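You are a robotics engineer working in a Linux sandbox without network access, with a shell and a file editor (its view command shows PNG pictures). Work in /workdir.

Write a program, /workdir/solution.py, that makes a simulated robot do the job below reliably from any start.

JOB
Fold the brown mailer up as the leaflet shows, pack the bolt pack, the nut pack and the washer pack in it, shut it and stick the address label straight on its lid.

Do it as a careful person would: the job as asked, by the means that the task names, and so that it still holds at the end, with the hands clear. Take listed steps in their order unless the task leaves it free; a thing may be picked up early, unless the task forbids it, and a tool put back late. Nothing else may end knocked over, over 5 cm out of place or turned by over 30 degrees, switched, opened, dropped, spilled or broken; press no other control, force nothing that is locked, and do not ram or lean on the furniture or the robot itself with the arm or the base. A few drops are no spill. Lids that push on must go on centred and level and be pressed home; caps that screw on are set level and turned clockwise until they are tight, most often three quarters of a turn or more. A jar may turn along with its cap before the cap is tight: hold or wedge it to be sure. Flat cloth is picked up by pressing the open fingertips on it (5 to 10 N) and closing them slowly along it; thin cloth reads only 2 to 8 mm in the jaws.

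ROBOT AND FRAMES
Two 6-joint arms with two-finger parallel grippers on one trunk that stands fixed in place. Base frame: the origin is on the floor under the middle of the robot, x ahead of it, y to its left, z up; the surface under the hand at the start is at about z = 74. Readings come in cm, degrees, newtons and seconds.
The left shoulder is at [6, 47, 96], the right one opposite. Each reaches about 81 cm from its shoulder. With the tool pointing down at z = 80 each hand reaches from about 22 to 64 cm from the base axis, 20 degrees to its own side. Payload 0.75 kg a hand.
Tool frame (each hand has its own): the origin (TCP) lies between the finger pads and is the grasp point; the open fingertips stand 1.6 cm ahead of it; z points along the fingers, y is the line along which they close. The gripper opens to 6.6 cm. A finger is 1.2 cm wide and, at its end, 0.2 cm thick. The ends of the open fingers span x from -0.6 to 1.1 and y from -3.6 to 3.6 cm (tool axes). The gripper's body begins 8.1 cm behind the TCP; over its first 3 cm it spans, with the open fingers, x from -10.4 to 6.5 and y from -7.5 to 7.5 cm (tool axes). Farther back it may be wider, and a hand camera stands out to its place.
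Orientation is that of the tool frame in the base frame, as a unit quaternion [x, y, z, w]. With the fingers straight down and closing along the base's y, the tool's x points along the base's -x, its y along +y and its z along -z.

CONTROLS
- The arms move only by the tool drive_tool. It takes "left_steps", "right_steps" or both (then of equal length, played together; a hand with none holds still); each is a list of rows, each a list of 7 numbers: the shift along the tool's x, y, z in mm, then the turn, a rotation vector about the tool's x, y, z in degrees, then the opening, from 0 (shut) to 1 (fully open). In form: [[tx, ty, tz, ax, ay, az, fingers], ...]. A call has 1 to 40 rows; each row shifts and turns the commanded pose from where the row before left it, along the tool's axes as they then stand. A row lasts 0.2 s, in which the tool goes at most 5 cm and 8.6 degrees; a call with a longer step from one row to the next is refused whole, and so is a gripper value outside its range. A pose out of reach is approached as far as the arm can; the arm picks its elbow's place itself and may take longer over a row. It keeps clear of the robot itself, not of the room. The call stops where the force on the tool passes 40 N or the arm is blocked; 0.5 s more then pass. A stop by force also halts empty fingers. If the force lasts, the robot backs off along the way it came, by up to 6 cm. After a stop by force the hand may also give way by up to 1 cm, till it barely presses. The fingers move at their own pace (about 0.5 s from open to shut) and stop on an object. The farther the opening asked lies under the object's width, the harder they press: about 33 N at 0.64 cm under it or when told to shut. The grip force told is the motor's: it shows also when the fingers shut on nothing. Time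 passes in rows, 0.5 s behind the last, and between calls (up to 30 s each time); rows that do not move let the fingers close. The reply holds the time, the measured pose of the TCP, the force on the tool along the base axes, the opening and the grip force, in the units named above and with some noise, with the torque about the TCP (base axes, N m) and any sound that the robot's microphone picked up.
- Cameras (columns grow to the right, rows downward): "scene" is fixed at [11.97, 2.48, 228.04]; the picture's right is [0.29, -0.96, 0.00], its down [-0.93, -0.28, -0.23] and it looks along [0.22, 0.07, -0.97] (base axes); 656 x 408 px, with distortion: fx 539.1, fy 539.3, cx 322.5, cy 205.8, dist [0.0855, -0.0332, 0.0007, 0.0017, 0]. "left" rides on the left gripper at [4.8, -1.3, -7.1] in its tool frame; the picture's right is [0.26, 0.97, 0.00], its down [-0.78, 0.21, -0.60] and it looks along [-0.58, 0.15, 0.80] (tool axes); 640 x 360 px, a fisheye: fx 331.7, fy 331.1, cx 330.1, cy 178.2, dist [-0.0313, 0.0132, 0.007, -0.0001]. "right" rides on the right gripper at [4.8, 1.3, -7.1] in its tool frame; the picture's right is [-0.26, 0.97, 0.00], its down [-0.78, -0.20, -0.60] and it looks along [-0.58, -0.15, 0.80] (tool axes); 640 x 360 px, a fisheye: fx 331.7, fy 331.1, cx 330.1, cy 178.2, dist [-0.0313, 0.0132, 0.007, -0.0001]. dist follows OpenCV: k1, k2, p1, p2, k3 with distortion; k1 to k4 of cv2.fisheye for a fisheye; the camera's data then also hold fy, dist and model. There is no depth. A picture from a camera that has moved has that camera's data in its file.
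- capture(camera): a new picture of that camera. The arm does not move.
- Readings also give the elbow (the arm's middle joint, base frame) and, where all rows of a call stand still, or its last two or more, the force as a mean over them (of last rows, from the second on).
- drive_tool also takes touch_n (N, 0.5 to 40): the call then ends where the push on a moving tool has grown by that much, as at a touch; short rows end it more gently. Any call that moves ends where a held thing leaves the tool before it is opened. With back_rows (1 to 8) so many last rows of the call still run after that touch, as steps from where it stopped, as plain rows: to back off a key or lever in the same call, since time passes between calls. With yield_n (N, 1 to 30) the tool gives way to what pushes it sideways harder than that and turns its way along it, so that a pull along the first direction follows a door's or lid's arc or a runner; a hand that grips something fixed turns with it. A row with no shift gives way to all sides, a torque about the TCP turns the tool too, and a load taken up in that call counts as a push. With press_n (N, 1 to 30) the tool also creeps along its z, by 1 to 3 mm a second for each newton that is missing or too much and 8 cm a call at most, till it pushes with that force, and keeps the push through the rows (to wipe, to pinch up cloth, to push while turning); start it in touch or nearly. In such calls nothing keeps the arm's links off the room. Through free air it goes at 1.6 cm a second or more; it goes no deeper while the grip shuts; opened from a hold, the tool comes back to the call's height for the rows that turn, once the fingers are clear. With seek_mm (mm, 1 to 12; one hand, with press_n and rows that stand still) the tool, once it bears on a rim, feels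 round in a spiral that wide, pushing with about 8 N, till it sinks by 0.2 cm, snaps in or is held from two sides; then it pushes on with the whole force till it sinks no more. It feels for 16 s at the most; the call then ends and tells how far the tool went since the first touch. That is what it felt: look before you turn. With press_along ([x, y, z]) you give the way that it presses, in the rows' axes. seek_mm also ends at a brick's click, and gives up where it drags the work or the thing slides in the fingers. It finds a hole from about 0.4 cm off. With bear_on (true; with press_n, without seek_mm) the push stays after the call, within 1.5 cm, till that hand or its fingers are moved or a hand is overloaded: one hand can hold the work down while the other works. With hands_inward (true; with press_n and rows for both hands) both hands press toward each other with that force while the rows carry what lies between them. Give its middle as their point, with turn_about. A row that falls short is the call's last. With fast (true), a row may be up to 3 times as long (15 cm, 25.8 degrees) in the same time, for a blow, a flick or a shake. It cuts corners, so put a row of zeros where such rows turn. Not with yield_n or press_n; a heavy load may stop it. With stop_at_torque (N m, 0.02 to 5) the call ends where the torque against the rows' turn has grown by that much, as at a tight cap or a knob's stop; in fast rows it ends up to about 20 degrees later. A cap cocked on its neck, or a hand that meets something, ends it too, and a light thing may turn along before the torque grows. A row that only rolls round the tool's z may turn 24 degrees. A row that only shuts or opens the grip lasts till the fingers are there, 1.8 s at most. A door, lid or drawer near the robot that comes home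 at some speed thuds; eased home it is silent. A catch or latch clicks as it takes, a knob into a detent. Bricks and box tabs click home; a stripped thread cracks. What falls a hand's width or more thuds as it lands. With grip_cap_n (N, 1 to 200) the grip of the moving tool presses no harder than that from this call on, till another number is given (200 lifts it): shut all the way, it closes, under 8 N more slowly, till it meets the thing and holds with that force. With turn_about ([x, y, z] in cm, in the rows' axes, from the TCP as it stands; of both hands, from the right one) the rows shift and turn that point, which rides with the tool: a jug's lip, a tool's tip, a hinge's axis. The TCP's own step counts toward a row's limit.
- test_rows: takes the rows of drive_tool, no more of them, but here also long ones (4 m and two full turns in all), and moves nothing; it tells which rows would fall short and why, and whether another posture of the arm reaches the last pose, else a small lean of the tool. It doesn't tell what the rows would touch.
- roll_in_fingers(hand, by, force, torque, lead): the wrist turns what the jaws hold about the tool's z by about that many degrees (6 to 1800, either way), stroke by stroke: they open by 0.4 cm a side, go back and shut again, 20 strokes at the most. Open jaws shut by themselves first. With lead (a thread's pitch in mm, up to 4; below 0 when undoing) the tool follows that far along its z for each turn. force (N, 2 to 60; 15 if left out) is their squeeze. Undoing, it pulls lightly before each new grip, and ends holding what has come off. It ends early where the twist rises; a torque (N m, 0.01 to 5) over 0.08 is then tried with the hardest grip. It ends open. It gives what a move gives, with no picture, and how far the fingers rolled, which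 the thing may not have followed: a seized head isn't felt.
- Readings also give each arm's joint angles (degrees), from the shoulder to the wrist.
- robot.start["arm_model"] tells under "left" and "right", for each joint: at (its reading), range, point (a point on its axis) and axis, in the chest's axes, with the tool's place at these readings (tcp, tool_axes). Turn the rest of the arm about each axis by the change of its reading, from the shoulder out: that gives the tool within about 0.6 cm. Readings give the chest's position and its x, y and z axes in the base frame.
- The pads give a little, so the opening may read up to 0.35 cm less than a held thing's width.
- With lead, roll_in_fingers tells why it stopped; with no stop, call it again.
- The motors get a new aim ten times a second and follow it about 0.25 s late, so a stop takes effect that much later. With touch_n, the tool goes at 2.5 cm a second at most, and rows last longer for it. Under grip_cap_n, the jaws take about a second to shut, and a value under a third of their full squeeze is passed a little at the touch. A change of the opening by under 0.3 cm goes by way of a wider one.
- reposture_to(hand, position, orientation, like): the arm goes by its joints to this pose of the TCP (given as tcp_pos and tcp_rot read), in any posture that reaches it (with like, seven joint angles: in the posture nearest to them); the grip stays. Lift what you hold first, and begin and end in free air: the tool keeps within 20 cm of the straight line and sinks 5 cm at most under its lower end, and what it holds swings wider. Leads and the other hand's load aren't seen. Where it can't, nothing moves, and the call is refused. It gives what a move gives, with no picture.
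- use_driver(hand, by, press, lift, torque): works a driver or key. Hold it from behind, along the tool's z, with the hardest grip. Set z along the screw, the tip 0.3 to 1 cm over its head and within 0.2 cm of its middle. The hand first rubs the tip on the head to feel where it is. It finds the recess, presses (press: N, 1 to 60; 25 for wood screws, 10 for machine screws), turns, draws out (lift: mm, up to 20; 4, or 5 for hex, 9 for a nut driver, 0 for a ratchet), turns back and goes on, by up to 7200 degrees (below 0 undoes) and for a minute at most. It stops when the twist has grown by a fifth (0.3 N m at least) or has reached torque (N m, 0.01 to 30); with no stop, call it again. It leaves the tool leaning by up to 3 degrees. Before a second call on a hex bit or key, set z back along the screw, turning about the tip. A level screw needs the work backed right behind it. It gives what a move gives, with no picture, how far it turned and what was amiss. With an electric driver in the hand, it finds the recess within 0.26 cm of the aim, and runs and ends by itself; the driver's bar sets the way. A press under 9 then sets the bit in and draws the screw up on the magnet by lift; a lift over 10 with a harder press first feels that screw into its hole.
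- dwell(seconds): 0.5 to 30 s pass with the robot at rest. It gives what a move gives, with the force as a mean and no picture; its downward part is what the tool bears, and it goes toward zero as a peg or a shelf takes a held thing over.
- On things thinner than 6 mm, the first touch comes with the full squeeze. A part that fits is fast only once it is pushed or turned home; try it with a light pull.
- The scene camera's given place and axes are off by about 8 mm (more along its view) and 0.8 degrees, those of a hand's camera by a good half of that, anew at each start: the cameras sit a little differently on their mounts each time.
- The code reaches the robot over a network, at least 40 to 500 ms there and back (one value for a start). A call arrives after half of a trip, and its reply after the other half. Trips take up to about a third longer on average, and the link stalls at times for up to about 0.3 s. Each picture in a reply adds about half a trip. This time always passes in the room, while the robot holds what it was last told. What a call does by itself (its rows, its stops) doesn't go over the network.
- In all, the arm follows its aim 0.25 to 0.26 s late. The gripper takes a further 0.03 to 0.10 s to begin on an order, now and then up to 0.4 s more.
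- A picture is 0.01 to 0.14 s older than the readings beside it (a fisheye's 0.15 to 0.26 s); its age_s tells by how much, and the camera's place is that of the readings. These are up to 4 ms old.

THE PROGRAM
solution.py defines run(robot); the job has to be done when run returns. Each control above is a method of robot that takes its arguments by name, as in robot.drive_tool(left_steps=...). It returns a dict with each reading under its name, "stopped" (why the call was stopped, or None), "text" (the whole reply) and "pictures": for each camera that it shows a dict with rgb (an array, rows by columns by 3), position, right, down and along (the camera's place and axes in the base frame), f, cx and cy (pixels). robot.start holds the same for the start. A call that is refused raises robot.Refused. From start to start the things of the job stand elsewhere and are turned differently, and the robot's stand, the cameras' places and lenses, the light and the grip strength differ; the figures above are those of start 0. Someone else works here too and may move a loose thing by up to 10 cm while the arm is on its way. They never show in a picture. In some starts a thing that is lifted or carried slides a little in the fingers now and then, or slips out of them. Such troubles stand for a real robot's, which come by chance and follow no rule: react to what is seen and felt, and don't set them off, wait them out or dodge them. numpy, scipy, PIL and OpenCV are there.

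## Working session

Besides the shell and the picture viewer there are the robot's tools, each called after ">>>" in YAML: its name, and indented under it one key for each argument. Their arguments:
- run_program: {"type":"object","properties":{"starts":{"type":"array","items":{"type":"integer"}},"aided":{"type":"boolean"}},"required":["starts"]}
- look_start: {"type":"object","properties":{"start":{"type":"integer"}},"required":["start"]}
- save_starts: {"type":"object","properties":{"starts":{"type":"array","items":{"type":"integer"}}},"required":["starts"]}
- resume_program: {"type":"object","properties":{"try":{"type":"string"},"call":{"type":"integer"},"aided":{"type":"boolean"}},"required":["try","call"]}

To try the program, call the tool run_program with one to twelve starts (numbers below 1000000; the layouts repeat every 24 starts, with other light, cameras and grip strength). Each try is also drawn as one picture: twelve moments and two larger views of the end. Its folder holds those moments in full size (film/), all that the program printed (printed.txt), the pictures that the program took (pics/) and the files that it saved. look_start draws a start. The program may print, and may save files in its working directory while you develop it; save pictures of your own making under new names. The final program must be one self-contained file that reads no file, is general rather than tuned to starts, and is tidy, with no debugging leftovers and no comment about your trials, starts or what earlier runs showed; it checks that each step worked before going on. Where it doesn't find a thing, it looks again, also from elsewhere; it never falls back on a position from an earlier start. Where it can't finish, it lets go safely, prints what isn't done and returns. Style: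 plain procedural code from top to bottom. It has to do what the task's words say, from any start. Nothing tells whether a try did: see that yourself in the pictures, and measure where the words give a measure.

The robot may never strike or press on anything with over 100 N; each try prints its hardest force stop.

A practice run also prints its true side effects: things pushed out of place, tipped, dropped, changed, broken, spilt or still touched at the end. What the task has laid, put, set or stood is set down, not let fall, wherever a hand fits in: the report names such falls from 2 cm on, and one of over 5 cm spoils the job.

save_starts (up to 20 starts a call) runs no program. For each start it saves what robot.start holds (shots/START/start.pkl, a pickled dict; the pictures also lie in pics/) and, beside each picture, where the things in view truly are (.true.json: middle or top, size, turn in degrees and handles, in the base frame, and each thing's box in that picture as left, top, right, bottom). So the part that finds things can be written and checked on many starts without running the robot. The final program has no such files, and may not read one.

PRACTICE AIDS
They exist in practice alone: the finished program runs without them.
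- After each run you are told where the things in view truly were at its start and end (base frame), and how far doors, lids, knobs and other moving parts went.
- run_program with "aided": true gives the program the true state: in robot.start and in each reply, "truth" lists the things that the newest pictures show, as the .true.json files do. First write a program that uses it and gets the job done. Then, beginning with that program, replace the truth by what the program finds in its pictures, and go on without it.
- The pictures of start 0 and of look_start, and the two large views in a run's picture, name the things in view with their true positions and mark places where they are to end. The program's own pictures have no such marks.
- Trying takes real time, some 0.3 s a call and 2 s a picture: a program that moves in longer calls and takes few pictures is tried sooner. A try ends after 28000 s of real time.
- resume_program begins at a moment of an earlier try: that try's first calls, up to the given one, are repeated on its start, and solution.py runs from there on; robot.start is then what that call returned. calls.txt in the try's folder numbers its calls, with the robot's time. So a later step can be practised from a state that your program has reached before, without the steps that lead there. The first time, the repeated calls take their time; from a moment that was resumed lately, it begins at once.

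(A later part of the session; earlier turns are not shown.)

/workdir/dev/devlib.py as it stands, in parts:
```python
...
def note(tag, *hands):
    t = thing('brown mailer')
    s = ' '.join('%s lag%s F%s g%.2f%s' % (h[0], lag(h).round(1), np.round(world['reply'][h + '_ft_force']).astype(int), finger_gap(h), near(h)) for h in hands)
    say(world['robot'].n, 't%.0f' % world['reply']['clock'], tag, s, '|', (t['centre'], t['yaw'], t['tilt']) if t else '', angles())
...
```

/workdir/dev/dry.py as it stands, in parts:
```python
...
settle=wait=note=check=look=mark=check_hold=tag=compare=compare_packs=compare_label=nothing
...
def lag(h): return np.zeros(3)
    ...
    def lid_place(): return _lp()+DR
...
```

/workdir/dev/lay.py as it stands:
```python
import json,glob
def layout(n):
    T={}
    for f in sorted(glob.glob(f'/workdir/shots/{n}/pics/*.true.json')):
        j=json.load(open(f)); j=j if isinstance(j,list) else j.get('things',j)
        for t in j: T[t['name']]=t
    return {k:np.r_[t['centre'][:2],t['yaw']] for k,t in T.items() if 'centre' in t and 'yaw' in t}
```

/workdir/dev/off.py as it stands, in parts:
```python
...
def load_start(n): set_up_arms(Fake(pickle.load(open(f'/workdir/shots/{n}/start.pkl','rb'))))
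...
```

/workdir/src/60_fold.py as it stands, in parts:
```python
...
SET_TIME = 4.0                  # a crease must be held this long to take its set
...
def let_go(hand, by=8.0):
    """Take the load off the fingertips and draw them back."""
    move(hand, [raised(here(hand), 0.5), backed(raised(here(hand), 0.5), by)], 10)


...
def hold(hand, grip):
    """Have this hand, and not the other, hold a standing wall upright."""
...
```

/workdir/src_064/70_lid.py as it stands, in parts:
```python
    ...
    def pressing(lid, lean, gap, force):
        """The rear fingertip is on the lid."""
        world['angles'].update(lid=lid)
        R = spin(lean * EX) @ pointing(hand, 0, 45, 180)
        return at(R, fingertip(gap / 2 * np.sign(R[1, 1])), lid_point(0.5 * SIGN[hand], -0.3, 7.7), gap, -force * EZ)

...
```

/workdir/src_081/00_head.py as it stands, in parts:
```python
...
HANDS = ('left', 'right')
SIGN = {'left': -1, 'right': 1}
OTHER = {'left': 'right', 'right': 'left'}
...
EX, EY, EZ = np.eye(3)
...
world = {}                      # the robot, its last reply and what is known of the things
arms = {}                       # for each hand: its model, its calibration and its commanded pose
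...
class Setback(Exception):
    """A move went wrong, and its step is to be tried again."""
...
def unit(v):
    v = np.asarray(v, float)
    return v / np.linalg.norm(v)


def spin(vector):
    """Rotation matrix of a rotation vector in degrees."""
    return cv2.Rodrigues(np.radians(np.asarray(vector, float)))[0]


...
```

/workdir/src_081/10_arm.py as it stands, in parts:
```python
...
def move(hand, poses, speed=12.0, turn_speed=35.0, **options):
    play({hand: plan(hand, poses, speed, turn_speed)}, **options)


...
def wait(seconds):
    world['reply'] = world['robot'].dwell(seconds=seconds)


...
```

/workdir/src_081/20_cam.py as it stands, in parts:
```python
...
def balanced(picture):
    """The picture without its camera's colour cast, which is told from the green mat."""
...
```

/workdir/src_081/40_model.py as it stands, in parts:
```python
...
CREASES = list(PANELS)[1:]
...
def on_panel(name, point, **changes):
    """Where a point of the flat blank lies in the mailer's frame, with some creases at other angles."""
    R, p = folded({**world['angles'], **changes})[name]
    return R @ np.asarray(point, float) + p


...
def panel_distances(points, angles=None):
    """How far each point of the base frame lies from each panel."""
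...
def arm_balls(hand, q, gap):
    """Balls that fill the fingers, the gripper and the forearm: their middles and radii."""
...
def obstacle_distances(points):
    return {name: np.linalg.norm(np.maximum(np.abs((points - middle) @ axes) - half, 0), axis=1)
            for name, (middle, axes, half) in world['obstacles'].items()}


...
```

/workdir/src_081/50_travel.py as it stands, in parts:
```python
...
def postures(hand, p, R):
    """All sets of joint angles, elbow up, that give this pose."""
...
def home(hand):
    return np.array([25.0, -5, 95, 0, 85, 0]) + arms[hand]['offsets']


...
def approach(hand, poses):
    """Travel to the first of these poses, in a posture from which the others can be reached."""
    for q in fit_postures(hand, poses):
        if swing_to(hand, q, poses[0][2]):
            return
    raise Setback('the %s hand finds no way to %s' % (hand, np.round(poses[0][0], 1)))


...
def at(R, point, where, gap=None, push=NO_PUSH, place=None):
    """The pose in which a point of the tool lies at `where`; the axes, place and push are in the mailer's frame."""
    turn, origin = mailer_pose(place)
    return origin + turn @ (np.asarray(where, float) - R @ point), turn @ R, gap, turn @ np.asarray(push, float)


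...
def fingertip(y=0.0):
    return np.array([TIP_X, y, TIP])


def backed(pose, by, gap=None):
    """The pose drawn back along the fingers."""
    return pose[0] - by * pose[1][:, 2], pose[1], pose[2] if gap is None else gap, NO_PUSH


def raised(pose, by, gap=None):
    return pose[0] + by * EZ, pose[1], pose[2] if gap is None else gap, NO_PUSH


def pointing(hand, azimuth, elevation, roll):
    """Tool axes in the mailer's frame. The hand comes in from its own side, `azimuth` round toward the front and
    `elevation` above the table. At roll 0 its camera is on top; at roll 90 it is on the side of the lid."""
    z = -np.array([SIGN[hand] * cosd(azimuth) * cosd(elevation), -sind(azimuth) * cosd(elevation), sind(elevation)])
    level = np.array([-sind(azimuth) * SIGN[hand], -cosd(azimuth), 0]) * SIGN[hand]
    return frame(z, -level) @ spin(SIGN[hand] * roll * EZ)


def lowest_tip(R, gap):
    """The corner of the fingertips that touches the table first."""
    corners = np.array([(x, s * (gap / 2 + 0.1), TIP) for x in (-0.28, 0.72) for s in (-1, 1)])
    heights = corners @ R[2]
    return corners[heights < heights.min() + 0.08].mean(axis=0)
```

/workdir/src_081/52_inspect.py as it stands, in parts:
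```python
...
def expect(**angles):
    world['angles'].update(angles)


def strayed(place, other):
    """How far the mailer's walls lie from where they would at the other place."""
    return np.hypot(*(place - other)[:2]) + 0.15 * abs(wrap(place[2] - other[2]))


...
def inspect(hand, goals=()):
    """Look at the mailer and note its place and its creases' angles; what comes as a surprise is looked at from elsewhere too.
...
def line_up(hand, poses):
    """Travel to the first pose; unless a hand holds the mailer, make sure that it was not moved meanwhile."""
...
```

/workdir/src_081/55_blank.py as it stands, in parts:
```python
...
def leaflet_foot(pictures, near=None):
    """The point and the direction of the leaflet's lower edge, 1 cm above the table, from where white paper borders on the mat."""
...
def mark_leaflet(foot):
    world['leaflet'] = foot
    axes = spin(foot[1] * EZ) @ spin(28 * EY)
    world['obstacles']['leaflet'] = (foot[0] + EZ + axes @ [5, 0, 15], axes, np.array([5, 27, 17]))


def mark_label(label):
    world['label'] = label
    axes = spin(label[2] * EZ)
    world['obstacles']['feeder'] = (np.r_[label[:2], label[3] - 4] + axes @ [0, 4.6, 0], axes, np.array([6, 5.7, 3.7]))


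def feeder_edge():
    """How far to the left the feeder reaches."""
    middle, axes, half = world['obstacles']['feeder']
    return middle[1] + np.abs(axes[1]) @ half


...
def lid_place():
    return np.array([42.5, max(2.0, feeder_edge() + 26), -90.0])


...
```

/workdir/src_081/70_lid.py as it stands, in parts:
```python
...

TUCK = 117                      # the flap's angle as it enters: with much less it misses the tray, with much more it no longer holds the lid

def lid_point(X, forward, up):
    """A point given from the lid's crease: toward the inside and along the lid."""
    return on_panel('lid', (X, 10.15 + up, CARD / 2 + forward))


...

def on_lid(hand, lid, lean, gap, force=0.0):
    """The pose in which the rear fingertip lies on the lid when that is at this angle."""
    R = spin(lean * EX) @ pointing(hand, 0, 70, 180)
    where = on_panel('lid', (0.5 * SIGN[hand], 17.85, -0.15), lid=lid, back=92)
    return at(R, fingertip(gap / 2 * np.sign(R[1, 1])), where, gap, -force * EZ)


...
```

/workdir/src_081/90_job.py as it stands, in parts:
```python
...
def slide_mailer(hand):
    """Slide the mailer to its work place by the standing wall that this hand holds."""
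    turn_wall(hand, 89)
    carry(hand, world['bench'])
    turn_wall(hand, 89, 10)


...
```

```bash
cd /workdir; cat > /tmp/bs.py <<'E'
import sys
sys.argv=sys.argv[:1]
exec(open('/workdir/dev/dry.py').read())
world['what']=''; rp=reposture; reposture=nothing
A=dict.fromkeys(CREASES,90.0); A.update({'front':86,'back':91,'left wing':97,'right wing':97,'lid':0,'flap':63})
ls=[]
for n in range(24):
    load_start(n); L=layout(n)
    mark_leaflet(leaflet_foot([balanced(dict(world['robot'].start['pictures']['scene'],camera='scene'))])); mark_label(np.r_[L['address label'],81.5])
    ls.append((n,world['leaflet'][0][:2].round(0).tolist(),round(world['leaflet'][1]),lid_place()[1].round(1),dict(world['obstacles'])))
print([l[:4] for l in ls])
for h in HANDS: arms[h]['aim']=home(h)
world['angles']=A
hand='left'
res=[]
for az,el,roll,X in product((-20,-28,-36),(28,35,42,50),(150,180,210,0),(1.0,2.0)):
    R=pointing(hand,az,el,roll)
    row=[]
    for x in (39.5,42.5):
        world['place']=np.array([x,2,-90.])
        corner=lowest_tip(spin(90*EX)@R,0.0)
        pose=at(R,corner,(-X,5.15,3.8),0.0)
        qs=postures(hand,*pose[:2])
        if not qs: row.append(None); continue
        q=max(qs,key=lambda q:min(abs(q[4]),30)-0.01*abs(q[3]))
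        c,r=arm_balls(hand,q,0.0)
        m=99
        for lid,back in ((-5,86),(20,91),(70,91)):
            d=panel_distances(c,{**A,'lid':lid,'back':back})
            for k,v in d.items():
                v=v-r; v[np.r_[0:9,24:33]]=99; m=min(m,v.min())
        leaf=[]
        for l in ls:
            world['obstacles']=l[4]; leaf.append(np.min(obstacle_distances(c)['leaflet']-r))
        row.append('m%.1f tab%.1f leaf%.1f n%d elb%.0f w%.0f q3 %.0f'%(m,np.min(c[:,2]-74-r),min(leaf),sum(v<1 for v in leaf),q[2],q[4],q[3]))
    if row[0] and m>0.25: print(az,el,roll,X,row)
E
python3 /tmp/bs.py
```

```text
[(0, [72.0, -5.0], -3, np.float64(2.0)), (1, [66.0, -11.0], -4, np.float64(2.0)), (2, [61.0, -7.0], 0, np.float64(2.0)), (3, [58.0, 4.0], -8, np.float64(2.0)), (4, [73.0, -0.0], 5, np.float64(2.0)), (5, [69.0, 3.0], -13, np.float64(2.0)), (6, [60.0, -10.0], 2, np.float64(2.0)), (7, [68.0, -10.0], 3, np.float64(2.0)), (8, [73.0, -1.0], 3, np.float64(2.0)), (9, [62.0, -3.0], 11, np.float64(3.6)), (10, [66.0, -11.0], 1, np.float64(2.0)), (11, [57.0, -13.0], -4, np.float64(2.0)), (12, [63.0, -5.0], 1, np.float64(2.0)), (13, [61.0, 7.0], 2, np.float64(2.0)), (14, [64.0, 6.0], 2, np.float64(2.0)), (15, [70.0, -2.0], 5, np.float64(2.0)), (16, [64.0, 3.0], 5, np.float64(2.0)), (17, [61.0, 7.0], 4, np.float64(2.0)), (18, [60.0, -3.0], -4, np.float64(2.0)), (19, [66.0, -19.0], 0, np.float64(2.0)), (20, [73.0, 1.0], -7, np.float64(2.6)), (21, [65.0, -5.0], 2, np.float64(3.2)), (22, [66.0, 9.0], -6, np.float64(2.0)), (23, [66.0, -5.0], 3, np.float64(2.0))]
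```

```bash
cd /workdir; sed -i 's/v=v-r; v\[np.r_\[0:9,24:33\]\]=99; m=min(m,v.min())/v=v-r; v[np.r_[0:9,24:33]]=99; (m,wh)=min((m,wh),(v.min(),k[:6]+str(v.argmin())))/; s/        m=99/        m,wh=99,""/; s/row.append(.m%.1f tab/row.append(wh+'"'"' m%.1f tab/; s/if row\[0\] and m>0.25/if row[0] and X==2/; /^print(\[l/d' /tmp/bs.py; python3 /tmp/bs.py
```

```text
-20 28 150 2.0 ['lid40 m-0.8 tab2.1 leaf7.0 n0 elb71 w66 q3 72', 'lid40 m-0.8 tab2.1 leaf4.4 n0 elb60 w69 q3 69']
-20 28 180 2.0 ['lid40 m-1.0 tab2.0 leaf5.9 n0 elb72 w66 q3 72', 'lid40 m-1.0 tab2.0 leaf3.2 n0 elb61 w69 q3 69']
-20 28 210 2.0 ['lid40 m-1.0 tab3.7 leaf5.5 n0 elb70 w66 q3 72', 'lid40 m-1.0 tab3.7 leaf2.8 n0 elb59 w70 q3 69']
-20 28 0 2.0 ['lid17 m-0.9 tab-0.3 leaf4.9 n0 elb71 w66 q3 73', 'lid17 m-0.9 tab-0.3 leaf2.3 n0 elb61 w69 q3 70']
-20 35 150 2.0 ['lid40 m-1.0 tab3.1 leaf7.8 n0 elb71 w62 q3 65', 'lid40 m-1.0 tab3.1 leaf5.1 n0 elb61 w66 q3 62']
-20 35 180 2.0 ['lid41 m-1.0 tab3.0 leaf6.6 n0 elb72 w62 q3 65', 'lid41 m-1.0 tab3.0 leaf3.9 n0 elb61 w66 q3 62']
-20 35 210 2.0 ['lid39 m-1.0 tab3.7 leaf6.1 n0 elb71 w63 q3 65', 'lid39 m-1.0 tab3.7 leaf3.5 n0 elb60 w66 q3 62']
-20 35 0 2.0 ['lid16 m-1.1 tab1.6 leaf5.7 n0 elb72 w62 q3 66', 'lid16 m-1.1 tab1.6 leaf3.1 n0 elb61 w66 q3 62']
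-20 42 150 2.0 ['left w42 m-1.0 tab3.2 leaf8.5 n0 elb71 w60 q3 57', 'left w42 m-1.0 tab3.2 leaf5.8 n0 elb60 w64 q3 54']
-20 42 180 2.0 ['lid68 m-1.1 tab3.1 leaf7.2 n0 elb71 w59 q3 58', 'lid68 m-1.1 tab3.1 leaf4.6 n0 elb61 w64 q3 55']
-20 42 210 2.0 ['left w44 m-1.1 tab3.8 leaf6.8 n0 elb70 w60 q3 57', 'left w44 m-1.1 tab3.8 leaf4.2 n0 elb59 w64 q3 54']
-20 42 0 2.0 ['lid16 m-0.9 tab3.1 leaf6.7 n0 elb72 w59 q3 58', 'lid16 m-0.9 tab3.1 leaf4.1 n0 elb61 w64 q3 55']
-20 50 150 2.0 ['flap68 m-2.0 tab3.3 leaf9.3 n0 elb69 w58 q3 47', 'flap68 m-2.0 tab3.3 leaf6.7 n0 elb59 w63 q3 45']
-20 50 180 2.0 ['lid64 m-1.1 tab3.2 leaf8.0 n0 elb70 w57 q3 48', 'lid64 m-1.1 tab3.2 leaf5.3 n0 elb59 w62 q3 45']
-20 50 210 2.0 ['lid64 m-2.3 tab3.8 leaf7.6 n0 elb68 w58 q3 47', 'lid64 m-2.3 tab3.8 leaf5.0 n0 elb57 w63 q3 44']
-20 50 0 2.0 ['lid74 m-1.5 tab3.2 leaf7.8 n0 elb70 w57 q3 48', 'lid74 m-1.5 tab3.2 leaf5.1 n0 elb60 w62 q3 45']
-28 28 150 2.0 ['lid39 m-1.0 tab2.1 leaf4.9 n0 elb60 w75 q3 66', None]
-28 28 180 2.0 ['lid39 m-0.9 tab2.0 leaf5.0 n0 elb61 w74 q3 66', None]
-28 28 210 2.0 ['lid41 m-0.6 tab3.7 leaf4.5 n0 elb60 w75 q3 66', None]
-28 28 0 2.0 ['lid17 m-0.5 tab-0.3 leaf3.3 n0 elb60 w75 q3 66', None]
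-28 35 150 2.0 ['lid39 m-0.9 tab3.1 leaf6.5 n0 elb61 w71 q3 60', 'lid39 m-0.9 tab3.1 leaf3.9 n0 elb48 w76 q3 58']
-28 35 180 2.0 ['lid42 m-1.0 tab3.0 leaf5.8 n0 elb62 w71 q3 60', 'lid42 m-1.0 tab3.0 leaf3.1 n0 elb49 w76 q3 58']
-28 35 210 2.0 ['lid41 m-0.9 tab3.7 leaf5.2 n0 elb61 w71 q3 60', 'lid41 m-0.9 tab3.7 leaf2.5 n0 elb47 w76 q3 57']
-28 35 0 2.0 ['lid17 m-0.8 tab1.6 leaf4.1 n0 elb62 w71 q3 60', 'lid17 m-0.8 tab1.6 leaf1.5 n0 elb49 w76 q3 58']
-28 42 150 2.0 ['left w42 m-0.9 tab3.2 leaf7.3 n0 elb62 w68 q3 53', 'left w42 m-0.9 tab3.2 leaf4.6 n0 elb49 w73 q3 51']
-28 42 180 2.0 ['lid40 m-1.0 tab3.1 leaf6.5 n0 elb62 w68 q3 53', 'lid40 m-1.0 tab3.1 leaf3.9 n0 elb50 w73 q3 51']
-28 42 210 2.0 ['lid40 m-1.1 tab3.8 leaf5.9 n0 elb61 w68 q3 53', 'lid40 m-1.1 tab3.8 leaf3.3 n0 elb48 w74 q3 51']
-28 42 0 2.0 ['lid20 m-1.1 tab3.1 leaf5.1 n0 elb62 w68 q3 53', 'lid20 m-1.1 tab3.1 leaf2.5 n0 elb50 w73 q3 51']
-28 50 150 2.0 ['flap68 m-2.0 tab3.3 leaf8.1 n0 elb61 w66 q3 44', 'flap68 m-2.0 tab3.3 leaf5.5 n0 elb49 w72 q3 42']
-28 50 180 2.0 ['lid64 m-1.2 tab3.2 leaf7.4 n0 elb62 w66 q3 45', 'lid64 m-1.2 tab3.2 leaf4.7 n0 elb49 w71 q3 43']
-28 50 210 2.0 ['lid64 m-1.6 tab3.8 leaf6.8 n0 elb60 w66 q3 44', 'lid64 m-1.6 tab3.8 leaf4.2 n0 elb47 w72 q3 42']
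-28 50 0 2.0 ['lid23 m-1.1 tab3.2 leaf6.4 n0 elb62 w66 q3 45', 'lid23 m-1.1 tab3.2 leaf3.8 n0 elb50 w71 q3 43']
-36 35 150 2.0 ['lid39 m-0.6 tab3.1 leaf5.2 n0 elb49 w80 q3 56', None]
-36 35 180 2.0 ['lid39 m-0.7 tab3.0 leaf5.1 n0 elb49 w80 q3 56', None]
-36 35 210 2.0 ['lid35 m-0.4 tab3.7 leaf4.4 n0 elb48 w81 q3 56', None]
-36 35 0 2.0 ['lid11 m-0.3 tab1.6 leaf2.7 n0 elb49 w80 q3 56', None]
-36 42 150 2.0 ['lid68 m-1.2 tab3.2 leaf6.2 n0 elb51 w77 q3 49', None]
-36 42 180 2.0 ['lid39 m-1.0 tab3.1 leaf6.0 n0 elb51 w77 q3 49', None]
-36 42 210 2.0 ['lid39 m-0.7 tab3.4 leaf5.1 n0 elb51 w77 q3 49', None]
-36 42 0 2.0 ['lid17 m-0.5 tab3.1 leaf3.7 n0 elb51 w77 q3 49', None]
-36 50 150 2.0 ['flap68 m-1.7 tab3.3 leaf7.1 n0 elb52 w74 q3 42', None]
-36 50 180 2.0 ['flap64 m-1.0 tab3.2 leaf6.9 n0 elb52 w74 q3 42', None]
-36 50 210 2.0 ['lid50 m-1.5 tab3.5 leaf6.1 n0 elb52 w74 q3 42', None]
-36 50 0 2.0 ['lid20 m-1.0 tab3.2 leaf5.0 n0 elb52 w74 q3 42', None]
```

```bash
cd /workdir; sed -i 's/for lid,back in ((-5,86),(20,91),(70,91))/for lid,back in ((15,90),(70,91))/; s/product((-20,-28,-36),(28,35,42,50),(150,180,210,0),(1.0,2.0))/product((-20,-26,-32),(30,38),(150,180,210,240),(2.0,))/; s/for x in (39.5,42.5)/for x in (42.5,45)/; s/(-X,5.15,3.8)/(-X,5.15,3.4)/' /tmp/bs.py; python3 /tmp/bs.py
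```

```text
-20 30 150 2.0 ['lid39 m-0.8 tab2.1 leaf4.4 n0 elb60 w68 q3 67', None]
-20 30 180 2.0 ['back33 m-0.6 tab2.0 leaf3.2 n0 elb61 w68 q3 68', 'back33 m-0.6 tab2.0 leaf1.0 n0 elb50 w71 q3 65']
-20 30 210 2.0 ['back35 m-0.5 tab3.3 leaf2.8 n0 elb59 w68 q3 67', 'back35 m-0.5 tab3.3 leaf0.6 n1 elb48 w72 q3 65']
-20 30 240 2.0 ['lid35 m-0.3 tab2.6 leaf2.9 n0 elb58 w69 q3 67', None]
-20 38 150 2.0 ['lid39 m-0.8 tab2.8 leaf5.2 n0 elb61 w65 q3 59', 'lid39 m-0.8 tab2.8 leaf3.0 n0 elb49 w69 q3 57']
-20 38 180 2.0 ['lid33 m-0.7 tab2.7 leaf4.0 n0 elb61 w65 q3 59', 'lid33 m-0.7 tab2.7 leaf1.8 n0 elb50 w69 q3 57']
-20 38 210 2.0 ['lid35 m-0.5 tab3.4 leaf3.6 n0 elb59 w65 q3 59', 'lid35 m-0.5 tab3.4 leaf1.4 n0 elb48 w69 q3 56']
-20 38 240 2.0 ['lid56 m-0.3 tab3.2 leaf3.7 n0 elb58 w66 q3 59', 'lid56 m-0.3 tab3.2 leaf1.5 n0 elb47 w70 q3 56']
-26 30 150 2.0 ['lid36 m-0.4 tab2.1 leaf3.2 n0 elb50 w75 q3 63', None]
-26 30 180 2.0 ['back33 m-0.4 tab2.0 leaf2.6 n0 elb51 w75 q3 64', None]
-26 30 210 2.0 ['back35 m-0.3 tab3.3 leaf2.1 n0 elb50 w75 q3 63', None]
-26 38 150 2.0 ['back33 m-0.5 tab2.8 leaf4.3 n0 elb52 w72 q3 56', None]
-26 38 180 2.0 ['lid33 m-0.5 tab2.7 leaf3.4 n0 elb52 w72 q3 56', None]
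-26 38 210 2.0 ['lid35 m-0.4 tab3.4 leaf2.9 n0 elb51 w72 q3 56', None]
-26 38 240 2.0 ['lid35 m-0.1 tab3.2 leaf2.9 n0 elb49 w73 q3 55', None]
```

```bash
cd /workdir; python3 - <<'E'
s=open('/tmp/bs.py').read()
s=s[:s.index("res=[]")]+'''
for az,el,roll,X in product((-18,-22),(32,38,44),(210,230,250),(1.0,)):
    R=pointing(hand,az,el,roll); row=[]
    world['place']=np.array([42.5,2,-90.])
    for off in np.arange(0.3,2,0.05):
        pose=at(R,fingertip(),(-X,5.15+off,4.0),0.0)
        q=postures(hand,*pose[:2])[0]
        c,r=arm_balls(hand,q,0.0)
        v=np.min(list(panel_distances(c,{**A,'lid':40,'back':91}).values()),axis=0)-r
        if v.min()>0: break
    out=[]
    for lid,back in ((-5,86),(5,88),(15,90)):
        w=np.min(list(panel_distances(c,{**A,'lid':lid,'back':back}).values()),axis=0)-r
        out.append('%.1f(%d)'%(w.min(),w.argmin()))
    reach=[]
    for x in np.arange(42.5,49,.5):
        world['place']=np.array([x,2,-90.]); pose=at(R,fingertip(),(-X,5.15+off,4.0),0.0)
        if not postures(hand,*pose[:2]) or not postures(hand,*backed(pose,8)[:2]): break
    print(az,el,roll,'off %.2f ball %d X %.1f'%(off,v.argmin(),2-c[v.argmin()][1]),'body %.1f'%v[48:].min(),out,'reach',x,'q',q.round(0))
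'''
open('/tmp/bs2.py','w').write(s)
E
python3 /tmp/bs2.py
```

```text
-18 32 210 off 0.75 ball 35 X -3.4 body 1.8 ['-1.0(44)', '-0.4(41)', '-0.1(48)'] reach 45.5 q [ 29.  62.  59.  66.  66. -82.]
-18 32 230 off 0.65 ball 32 X -2.4 body 1.7 ['-1.1(41)', '-1.3(48)', '-0.3(56)'] reach 45.5 q [ 29.  62.  59.  66.  66. -62.]
-18 32 250 off 0.60 ball 29 X -1.7 body 1.9 ['-1.3(56)', '-1.2(56)', '-0.1(29)'] reach 45.5 q [ 29.  62.  59.  66.  66. -43.]
-18 38 210 off 0.65 ball 35 X -3.2 body 1.7 ['-1.1(43)', '-0.9(49)', '-1.0(48)'] reach 46.0 q [ 30.  60.  59.  59.  64. -77.]
-18 38 230 off 0.65 ball 32 X -2.3 body 1.6 ['-1.4(49)', '-1.3(56)', '-1.0(56)'] reach 46.0 q [ 30.  60.  59.  59.  64. -57.]
-18 38 250 off 0.60 ball 32 X -2.2 body 1.6 ['-1.5(49)', '-1.5(56)', '-0.1(32)'] reach 46.0 q [ 30.  60.  59.  59.  64. -37.]
-18 44 210 off 0.65 ball 32 X -2.3 body 1.4 ['-1.5(49)', '-1.3(49)', '-1.5(48)'] reach 46.5 q [ 32.  59.  58.  52.  62. -71.]
-18 44 230 off 0.70 ball 32 X -2.2 body 2.1 ['-1.5(50)', '-1.2(57)', '-1.1(56)'] reach 46.5 q [ 32.  59.  57.  52.  63. -51.]
-18 44 250 off 0.65 ball 29 X -1.6 body 1.4 ['-1.2(48)', '-1.5(56)', '-0.0(32)'] reach 46.5 q [ 32.  59.  58.  52.  63. -31.]
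-22 32 210 off 0.55 ball 35 X -3.4 body 1.8 ['-0.9(41)', '-0.3(38)', '-0.1(35)'] reach 44.5 q [ 29.  64.  54.  63.  70. -81.]
-22 32 230 off 0.55 ball 29 X -1.8 body 1.7 ['-1.0(44)', '-1.2(48)', '-0.0(32)'] reach 44.5 q [ 29.  64.  53.  63.  70. -61.]
-22 32 250 off 0.55 ball 26 X -1.3 body 2.0 ['-1.4(56)', '-0.9(56)', '-0.1(26)'] reach 44.0 q [ 29.  65.  53.  63.  70. -41.]
-22 38 210 off 0.55 ball 32 X -2.4 body 1.9 ['-1.1(41)', '-0.9(49)', '-0.7(48)'] reach 45.0 q [ 30.  62.  54.  57.  68. -77.]
-22 38 230 off 0.55 ball 32 X -2.3 body 1.5 ['-1.3(49)', '-1.3(48)', '-0.6(56)'] reach 45.0 q [ 30.  63.  53.  57.  68. -57.]
-22 38 250 off 0.60 ball 26 X -1.3 body 2.0 ['-1.3(57)', '-1.2(56)', '-0.0(29)'] reach 45.0 q [ 30.  63.  53.  57.  68. -37.]
-22 44 210 off 0.55 ball 32 X -2.4 body 1.5 ['-1.5(49)', '-1.4(49)', '-1.3(48)'] reach 45.5 q [ 32.  61.  53.  50.  67. -72.]
-22 44 230 off 0.60 ball 32 X -2.2 body 2.4 ['-1.5(57)', '-1.5(57)', '-0.8(56)'] reach 45.5 q [ 32.  61.  53.  50.  67. -51.]
-22 44 250 off 0.60 ball 29 X -1.6 body 1.8 ['-1.5(58)', '-1.5(56)', '-0.1(29)'] reach 45.0 q [ 32.  61.  52.  50.  67. -31.]
```

```bash
cd /workdir; python3 - <<'E'
import cv2,numpy as np
ims=[]
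for r,n in (('123','550'),('123','555'),('127','542')):
    im=cv2.imread('runs/081_start%s/pics/%s_left.png'%(r,n))[90:330,100:400]
    im=np.clip((im/255.)**0.6*255,0,255).astype(np.uint8)
    ims.append(cv2.resize(im,None,fx=1.7,fy=1.7,interpolation=cv2.INTER_CUBIC))
cv2.imwrite('/tmp/m.png',np.hstack(ims))
E
```

```text
(no output)
```

View /tmp/m.png

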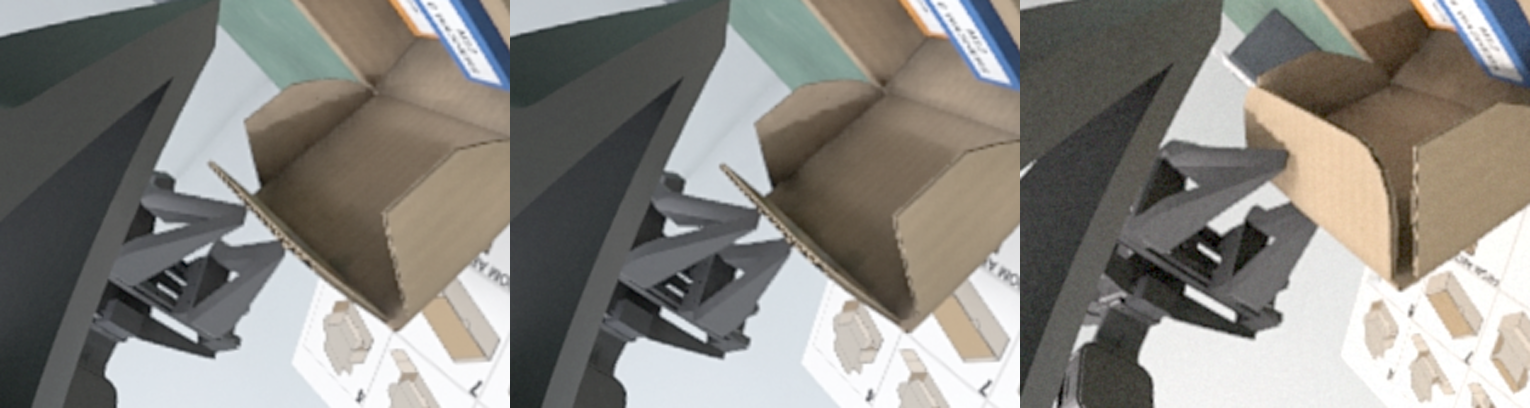

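```bash
cd /workdir; for d in runs/070_* runs/071_*; do grep -B1 "DONE turn the right wing in" $d/out.txt | grep -v NOT | tail -2 | sed -E 's/ (lfe|lbe|low|lwt|liw|rfe|rbe|row|rwt|riw|llw|rlw)=[^ ]*//g; s/.*q0/q0/; s/.*wing in//' | tr '\n' ' ' | cut -c1-220; echo; done | grep -v '^$'
```

```text
   inspect 496 [ 42.7   0.9 -87.8] q1.00 err[ 0.1 -0.1  0.3] {'right wing': (96, 99), 'back': (87, 86), 'lid': (0, 0)}   | ([42.5, 1.2, 74.1], -88.0, 0) fw=89 bw=86 l=0 
q0.81 err[-0.1  0.2 -0.4] {'right wing': (93, 97), 'back': (86, 85), 'lid': (0, '?')}   | ([43.8, 2.8, 74.1], -89.0, 0) fw=88 bw=85 
q0.97 err[-0.1  0.1  0.7] {'right wing': (95, 97), 'back': (85, 85), 'lid': (0, 0)}   | ([43.0, 1.5, 74.1], -90.0, 0) fw=88 bw=85 l=-0 
q0.97 err[-0.   0.   1.3] {'right wing': (94, 96), 'back': (86, 86), 'lid': (0, -1)}   | ([43.5, 0.8, 74.1], -89.0, 0) fw=88 bw=86 l=-1 
q0.92 err[-0.4  0.2  0.7] {'right wing': (95, 98), 'back': (85, 84), 'lid': (0, '?')}   | ([43.2, 1.1, 74.1], -91.0, 0) fw=88 bw=84 
q0.98 err[0.1 0.  0.7] {'right wing': (95, 98), 'back': (85, 85), 'lid': (0, '?')}   | ([43.0, 2.1, 74.1], -89.0, 0) fw=89 bw=85 
q0.89 err[-0.2 -0.1  0.6] {'right wing': (93, 97), 'back': (86, 85), 'lid': (0, '?')}   | ([42.7, 1.7, 74.1], -88.0, 0) fw=88 bw=85 
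q0.97 err[-0.   0.1  0.2] {'right wing': (94, 96), 'back': (85, 85), 'lid': (0, 0)}   | ([43.3, 2.3, 74.1], -88.0, 0) fw=88 bw=85 l=-0 
q0.81 err[-0.1  0.4 -0.3] {'right wing': (95, 97), 'back': (85, 85), 'lid': (0, -1)}   | ([43.1, 1.4, 74.1], -91.0, 0) fw=89 bw=85 l=-1 
q0.99 err[ 0.  -0.2  1.1] {'right wing': (96, 99), 'back': (86, 85), 'lid': (0, 0)}   | ([43.1, 0.6, 74.1], -90.0, 0) fw=88 bw=85 l=-0 
q0.93 err[-0.1 -0.1  0.1] {'right wing': (95, 97), 'back': (86, 86), 'lid': (0, 0)}   | ([42.2, 0.9, 74.1], -89.0, 0) fw=89 bw=86 l=0 
q0.79 err[ 0.1 -0.4  1.2] {'right wing': (98, 100), 'back': (86, 85), 'lid': (0, -2)}   | ([44.2, 1.9, 74.1], -88.0, 0) fw=89 bw=85 l=-2 
q0.99 err[-0.1 -0.1 -0.7] {'right wing': (93, 97), 'back': (85, 85), 'lid': (0, '?')}   | ([43.5, 1.9, 74.2], -88.0, 0) fw=90 bw=85 
q0.90 err[-0.  -0.1  0.9] {'right wing': (96, 98), 'back': (86, 85), 'lid': (0, 1)}   | ([43.8, 1.2, 74.1], -88.0, 0) fw=88 bw=85 l=1 
q0.94 err[-0.2 -0.1  1.1] {'right wing': (97, 98), 'back': (87, 86), 'lid': (0, 1)}   | ([44.6, 1.4, 74.1], -91.0, 0) fw=88 bw=86 l=1 
q0.96 err[ 0.2  0.1 -0.9] {'right wing': (95, 98), 'back': (86, 85), 'lid': (0, '?')}   | ([43.4, 1.8, 74.1], -89.0, 0) fw=89 bw=85 
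```

```bash
cd /workdir; python3 - <<'E'
p='src/70_lid.py'; s=open(p).read()
s=s.replace("TUCK = 117                      # the flap's angle as it enters: with much less it misses the tray, with much more it no longer holds the lid",
"TUCK = 115                      # the flap's angle as it enters: with much less it misses the tray, with much more it loses its spring")
s=s[:s.index('def on_lid')]+'''def on_lid(hand, lid, lean, gap, force):
    """The pose in which the rear fingertip lies on the lid when that is at this angle."""
    R = spin(lean * EX) @ pointing(hand, 0, 70, 180)
    where = on_panel('lid', (0.5 * SIGN[hand], 17.85, -0.15), lid=lid, back=92)
    return at(R, fingertip(gap / 2 * np.sign(R[1, 1])), where, gap, -force * EZ)


def on_flap(hand, lid, flap, lean, force, back=91.5, along=2.7):
    """The pose in which the front fingertip lies on the flap at these angles and pushes toward the lid's hinge.

    Lower down the fingers stand steeper, so that the wrist stays bent."""
    R, gap = spin(lean * EX) @ pointing(hand, 0, np.interp(lid, [30, 56], [45, 70]), 180), 4.4
    corner = lowest_tip(R, 0.0) * [1, 0, 1] - gap / 2 * np.sign(R[1, 1]) * EY
    where = on_panel('flap', (0, 20.15 + along, -0.05), lid=lid, flap=flap, back=back)
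    return at(R, corner, where, gap, force * unit(lid_point(0, 0, 0) - where))


def press_home(hand, poses):
    move(hand, poses, 3)
    note('home', hand)
    wait(SET_TIME)
    let_go(hand)
    expect(lid=92, flap=88, back=90, front=86)


def lead_lid_down(hand):
    """One fingertip pushes the flap in and leads the lid down by it, while the other hand backs the mailer;
    when the flap is in the tray, the second fingertip presses the lid home."""
    backer, known = OTHER[hand], world['angles']

    def pose(down, inward):
        lid = known['lid'] + down * (56 - known['lid'])
        return on_flap(hand, lid, known['flap'] + inward * (TUCK - known['flap']), max(-3, lid - 42), 2 * inward,
                       np.interp(down, [0, 0.25], [known['back'], 91.5]))

    stop = at(pointing(backer, -18, 34, 205), fingertip(), (SIGN[backer], 5.85, 4.0), 0.0, -1.5 * EY)
    first = raised(pose(0, 0), 1.0)
    leaning = [pose(*shares) for shares in ((0, 0.04), (0.1, 0.12), (0.28, 0.23), (0.5, 0.4))]
    entering = [pose(*shares) for shares in ((0.68, 0.62), (0.85, 0.86), (1, 1))] + [on_flap(hand, lid, TUCK, lid - 42, 2) for lid in (63, 70)]
    home = [on_flap(hand, 73, 108, 16, 2, along=2.4)]
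    home += [on_lid(hand, *step) for step in ((75, 10, 4.8, 3), (78, 8, 5.8, 4), (84, 7, 5.8, 6), (90, 7, 5.8, 9), (91, 7, 5.8, 11))]
    approach(backer, [backed(stop, 9), stop])
    line_up(hand, [backed(first, 6), first] + leaning + entering + home)
    move(hand, [first], 8)
    settle(hand, 0.2)
    move(hand, leaning, 3)
    note('lid', hand)
    if lag(hand)[2] > 1.0:
        raise Setback('the lid does not follow')
    move(backer, [stop], 6)
    note('backed', backer)
    move(hand, entering[:3], 3)
    note('tucked', hand, backer)
    move(hand, entering[3:], 3)
    note('entered', hand, backer)
    press_home(hand, home)
    move(backer, [backed(stop, 9)], 8)


def shut_lid(hand):
    """Shut the lid; if its flap is in the tray already, it only needs pressing."""
    lid = world['angles']['lid']
    if lid < 32 and strayed(world['place'], lid_place()) > 2.0:
        hold(OTHER[hand], 'high')
        slide_mailer(OTHER[hand])
        inspect(hand)
    if lid < 58:
        return lead_lid_down(hand)
    poses = [on_lid(hand, angle, 7, 5.8, np.interp(angle, [70, 91], [2, 12])) for angle in np.linspace(min(lid, 88), 91, 5)]
    line_up(hand, [raised(poses[0], 5)] + poses)
    move(hand, [raised(poses[0], 1.2)], 6)
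    settle(hand, 0.2)
    press_home(hand, poses)
'''
open(p,'w').write(s)
p='src/55_blank.py'; s=open(p).read()
s=s.replace("np.array([42.5, max(2.0, feeder_edge() + 26), -90.0])","np.array([41.5, max(2.0, feeder_edge() + 26), -90.0])")
open(p,'w').write(s)
E
grep -n "where_is" src/*.py dev/*.py | cut -c1-120; (python3 dev/dry.py 9 11 > /tmp/a.txt & python3 dev/dry.py 20 3 > /tmp/b.txt; wait); cat /tmp/a.txt /tmp/b.txt
```

```text
src/50_travel.py:153:def where_is(hand, point):
dev/e10.py:8:    move(h, [P(lean0, 0.25, g, g, f)], 2); note('down', h); say(where_is(h, fingertip(-g / 2)), where_is(h,
dev/e19.py:4:        'grip', world['reply']['right_gripper_force'], 'tips', where_is('right', fingertip(-finger_gap('rig
dev/e20.py:4:        'grip', world['reply']['right_gripper_force'], 'tips', where_is('right', fingertip(-finger_gap('rig
dev/e9.py:8:    move(h, [P(lean0, 0.25, g, g, f)], 2); note('down', h); say(where_is(h, fingertip(-g / 2)), where_is(h, 
dev/lid2.py:7:        T=true_place(); say(t,T.round(2),'L',where_is('left',fingertip()).round(2),'R',where_is('right',fi
dev/off.py:56:        for h in HANDS: arms[h].update(held=world['place'] if h in held else None,wall='front' if where_is
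START 9 leaflet 62 feeder -22 [ 35.3  -9.4 -79. ] views [5, 5]
   first place [ 35.25  -1.67 -65.  ]
   stroke 5 5 [32.25  6.71 76.  ] [ 38.65 -25.57  76.  ]
   NOT DONE lift the front wall
   pitch 25
   time 660 cpu 16
START 11 leaflet 57 feeder -29 [ 30.1   2.2 -82. ] views [5, 5]
   first place [ 33.53  -2.5  -55.  ]
   stroke 5 5 [27.95 18.86 76.  ] [ 32.55 -14.07  76.  ]
   NOT DONE lift the front wall
   pitch 25
   time 656 cpu 17
START 20 leaflet 73 feeder -23 [ 40.9  -0.7 -88. ] views [5, 5]
   first place [ 41.5   0.3 -90. ]
   stroke 3 3 [40.48 15.74 76.  ] [ 41.65 -17.15  76.  ]
   NOT DONE lift the front wall
   lean 34 0.8
pack the washer pack: the left hand cannot reach [39.6 19.6 78.8]
   SETBACK pack the washer pack the left hand cannot reach [39.6 19.6 78.8]
   NOT DONE pack the washer pack
   lean 34 0.8
pack the washer pack: the left hand cannot reach [39.6 19.6 78.8]
   SETBACK pack the washer pack the left hand cannot reach [39.6 19.6 78.8]
   NOT DONE pack the washer pack
   lean 34 0.8
pack the washer pack: the left hand cannot reach [39.6 19.6 78.8]
   SETBACK pack the washer pack the left hand cannot reach [39.6 19.6 78.8]
   NOT DONE pack the washer pack
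   lean 34 0.8
pack the washer pack: the left hand cannot reach [39.6 19.6 78.8]
   SETBACK pack the washer pack the left hand cannot reach [39.6 19.6 78.8]
   NOT DONE pack the washer pack
   lean 34 0.8
pack the washer pack: the left hand cannot reach [39.6 19.6 78.8]
   SETBACK pack the washer pack the left hand cannot reach [39.6 19.6 78.8]
   NOT DONE pack the washer pack
   FAILED pack the washer pack GiveUp('could not pack the washer pack') 
   time 584 cpu 21
START 3 leaflet 58 feeder -29 [ 29.3   0.1 -87. ] views [5, 5]
   first place [ 33.   -2.1 -60. ]
   stroke 5 5 [28.6 16.9 76. ] [ 30.31 -16.3   76.  ]
   NOT DONE lift the front wall
   turn the right back ear in r swing_to LEAFLET 0.3
   turn the right back ear in r fold_ear LEAFLET 0.3
   turn the right back ear in r fold_ear LEAFLET 0.9
   pitch 66
   time 654 cpu 18
```

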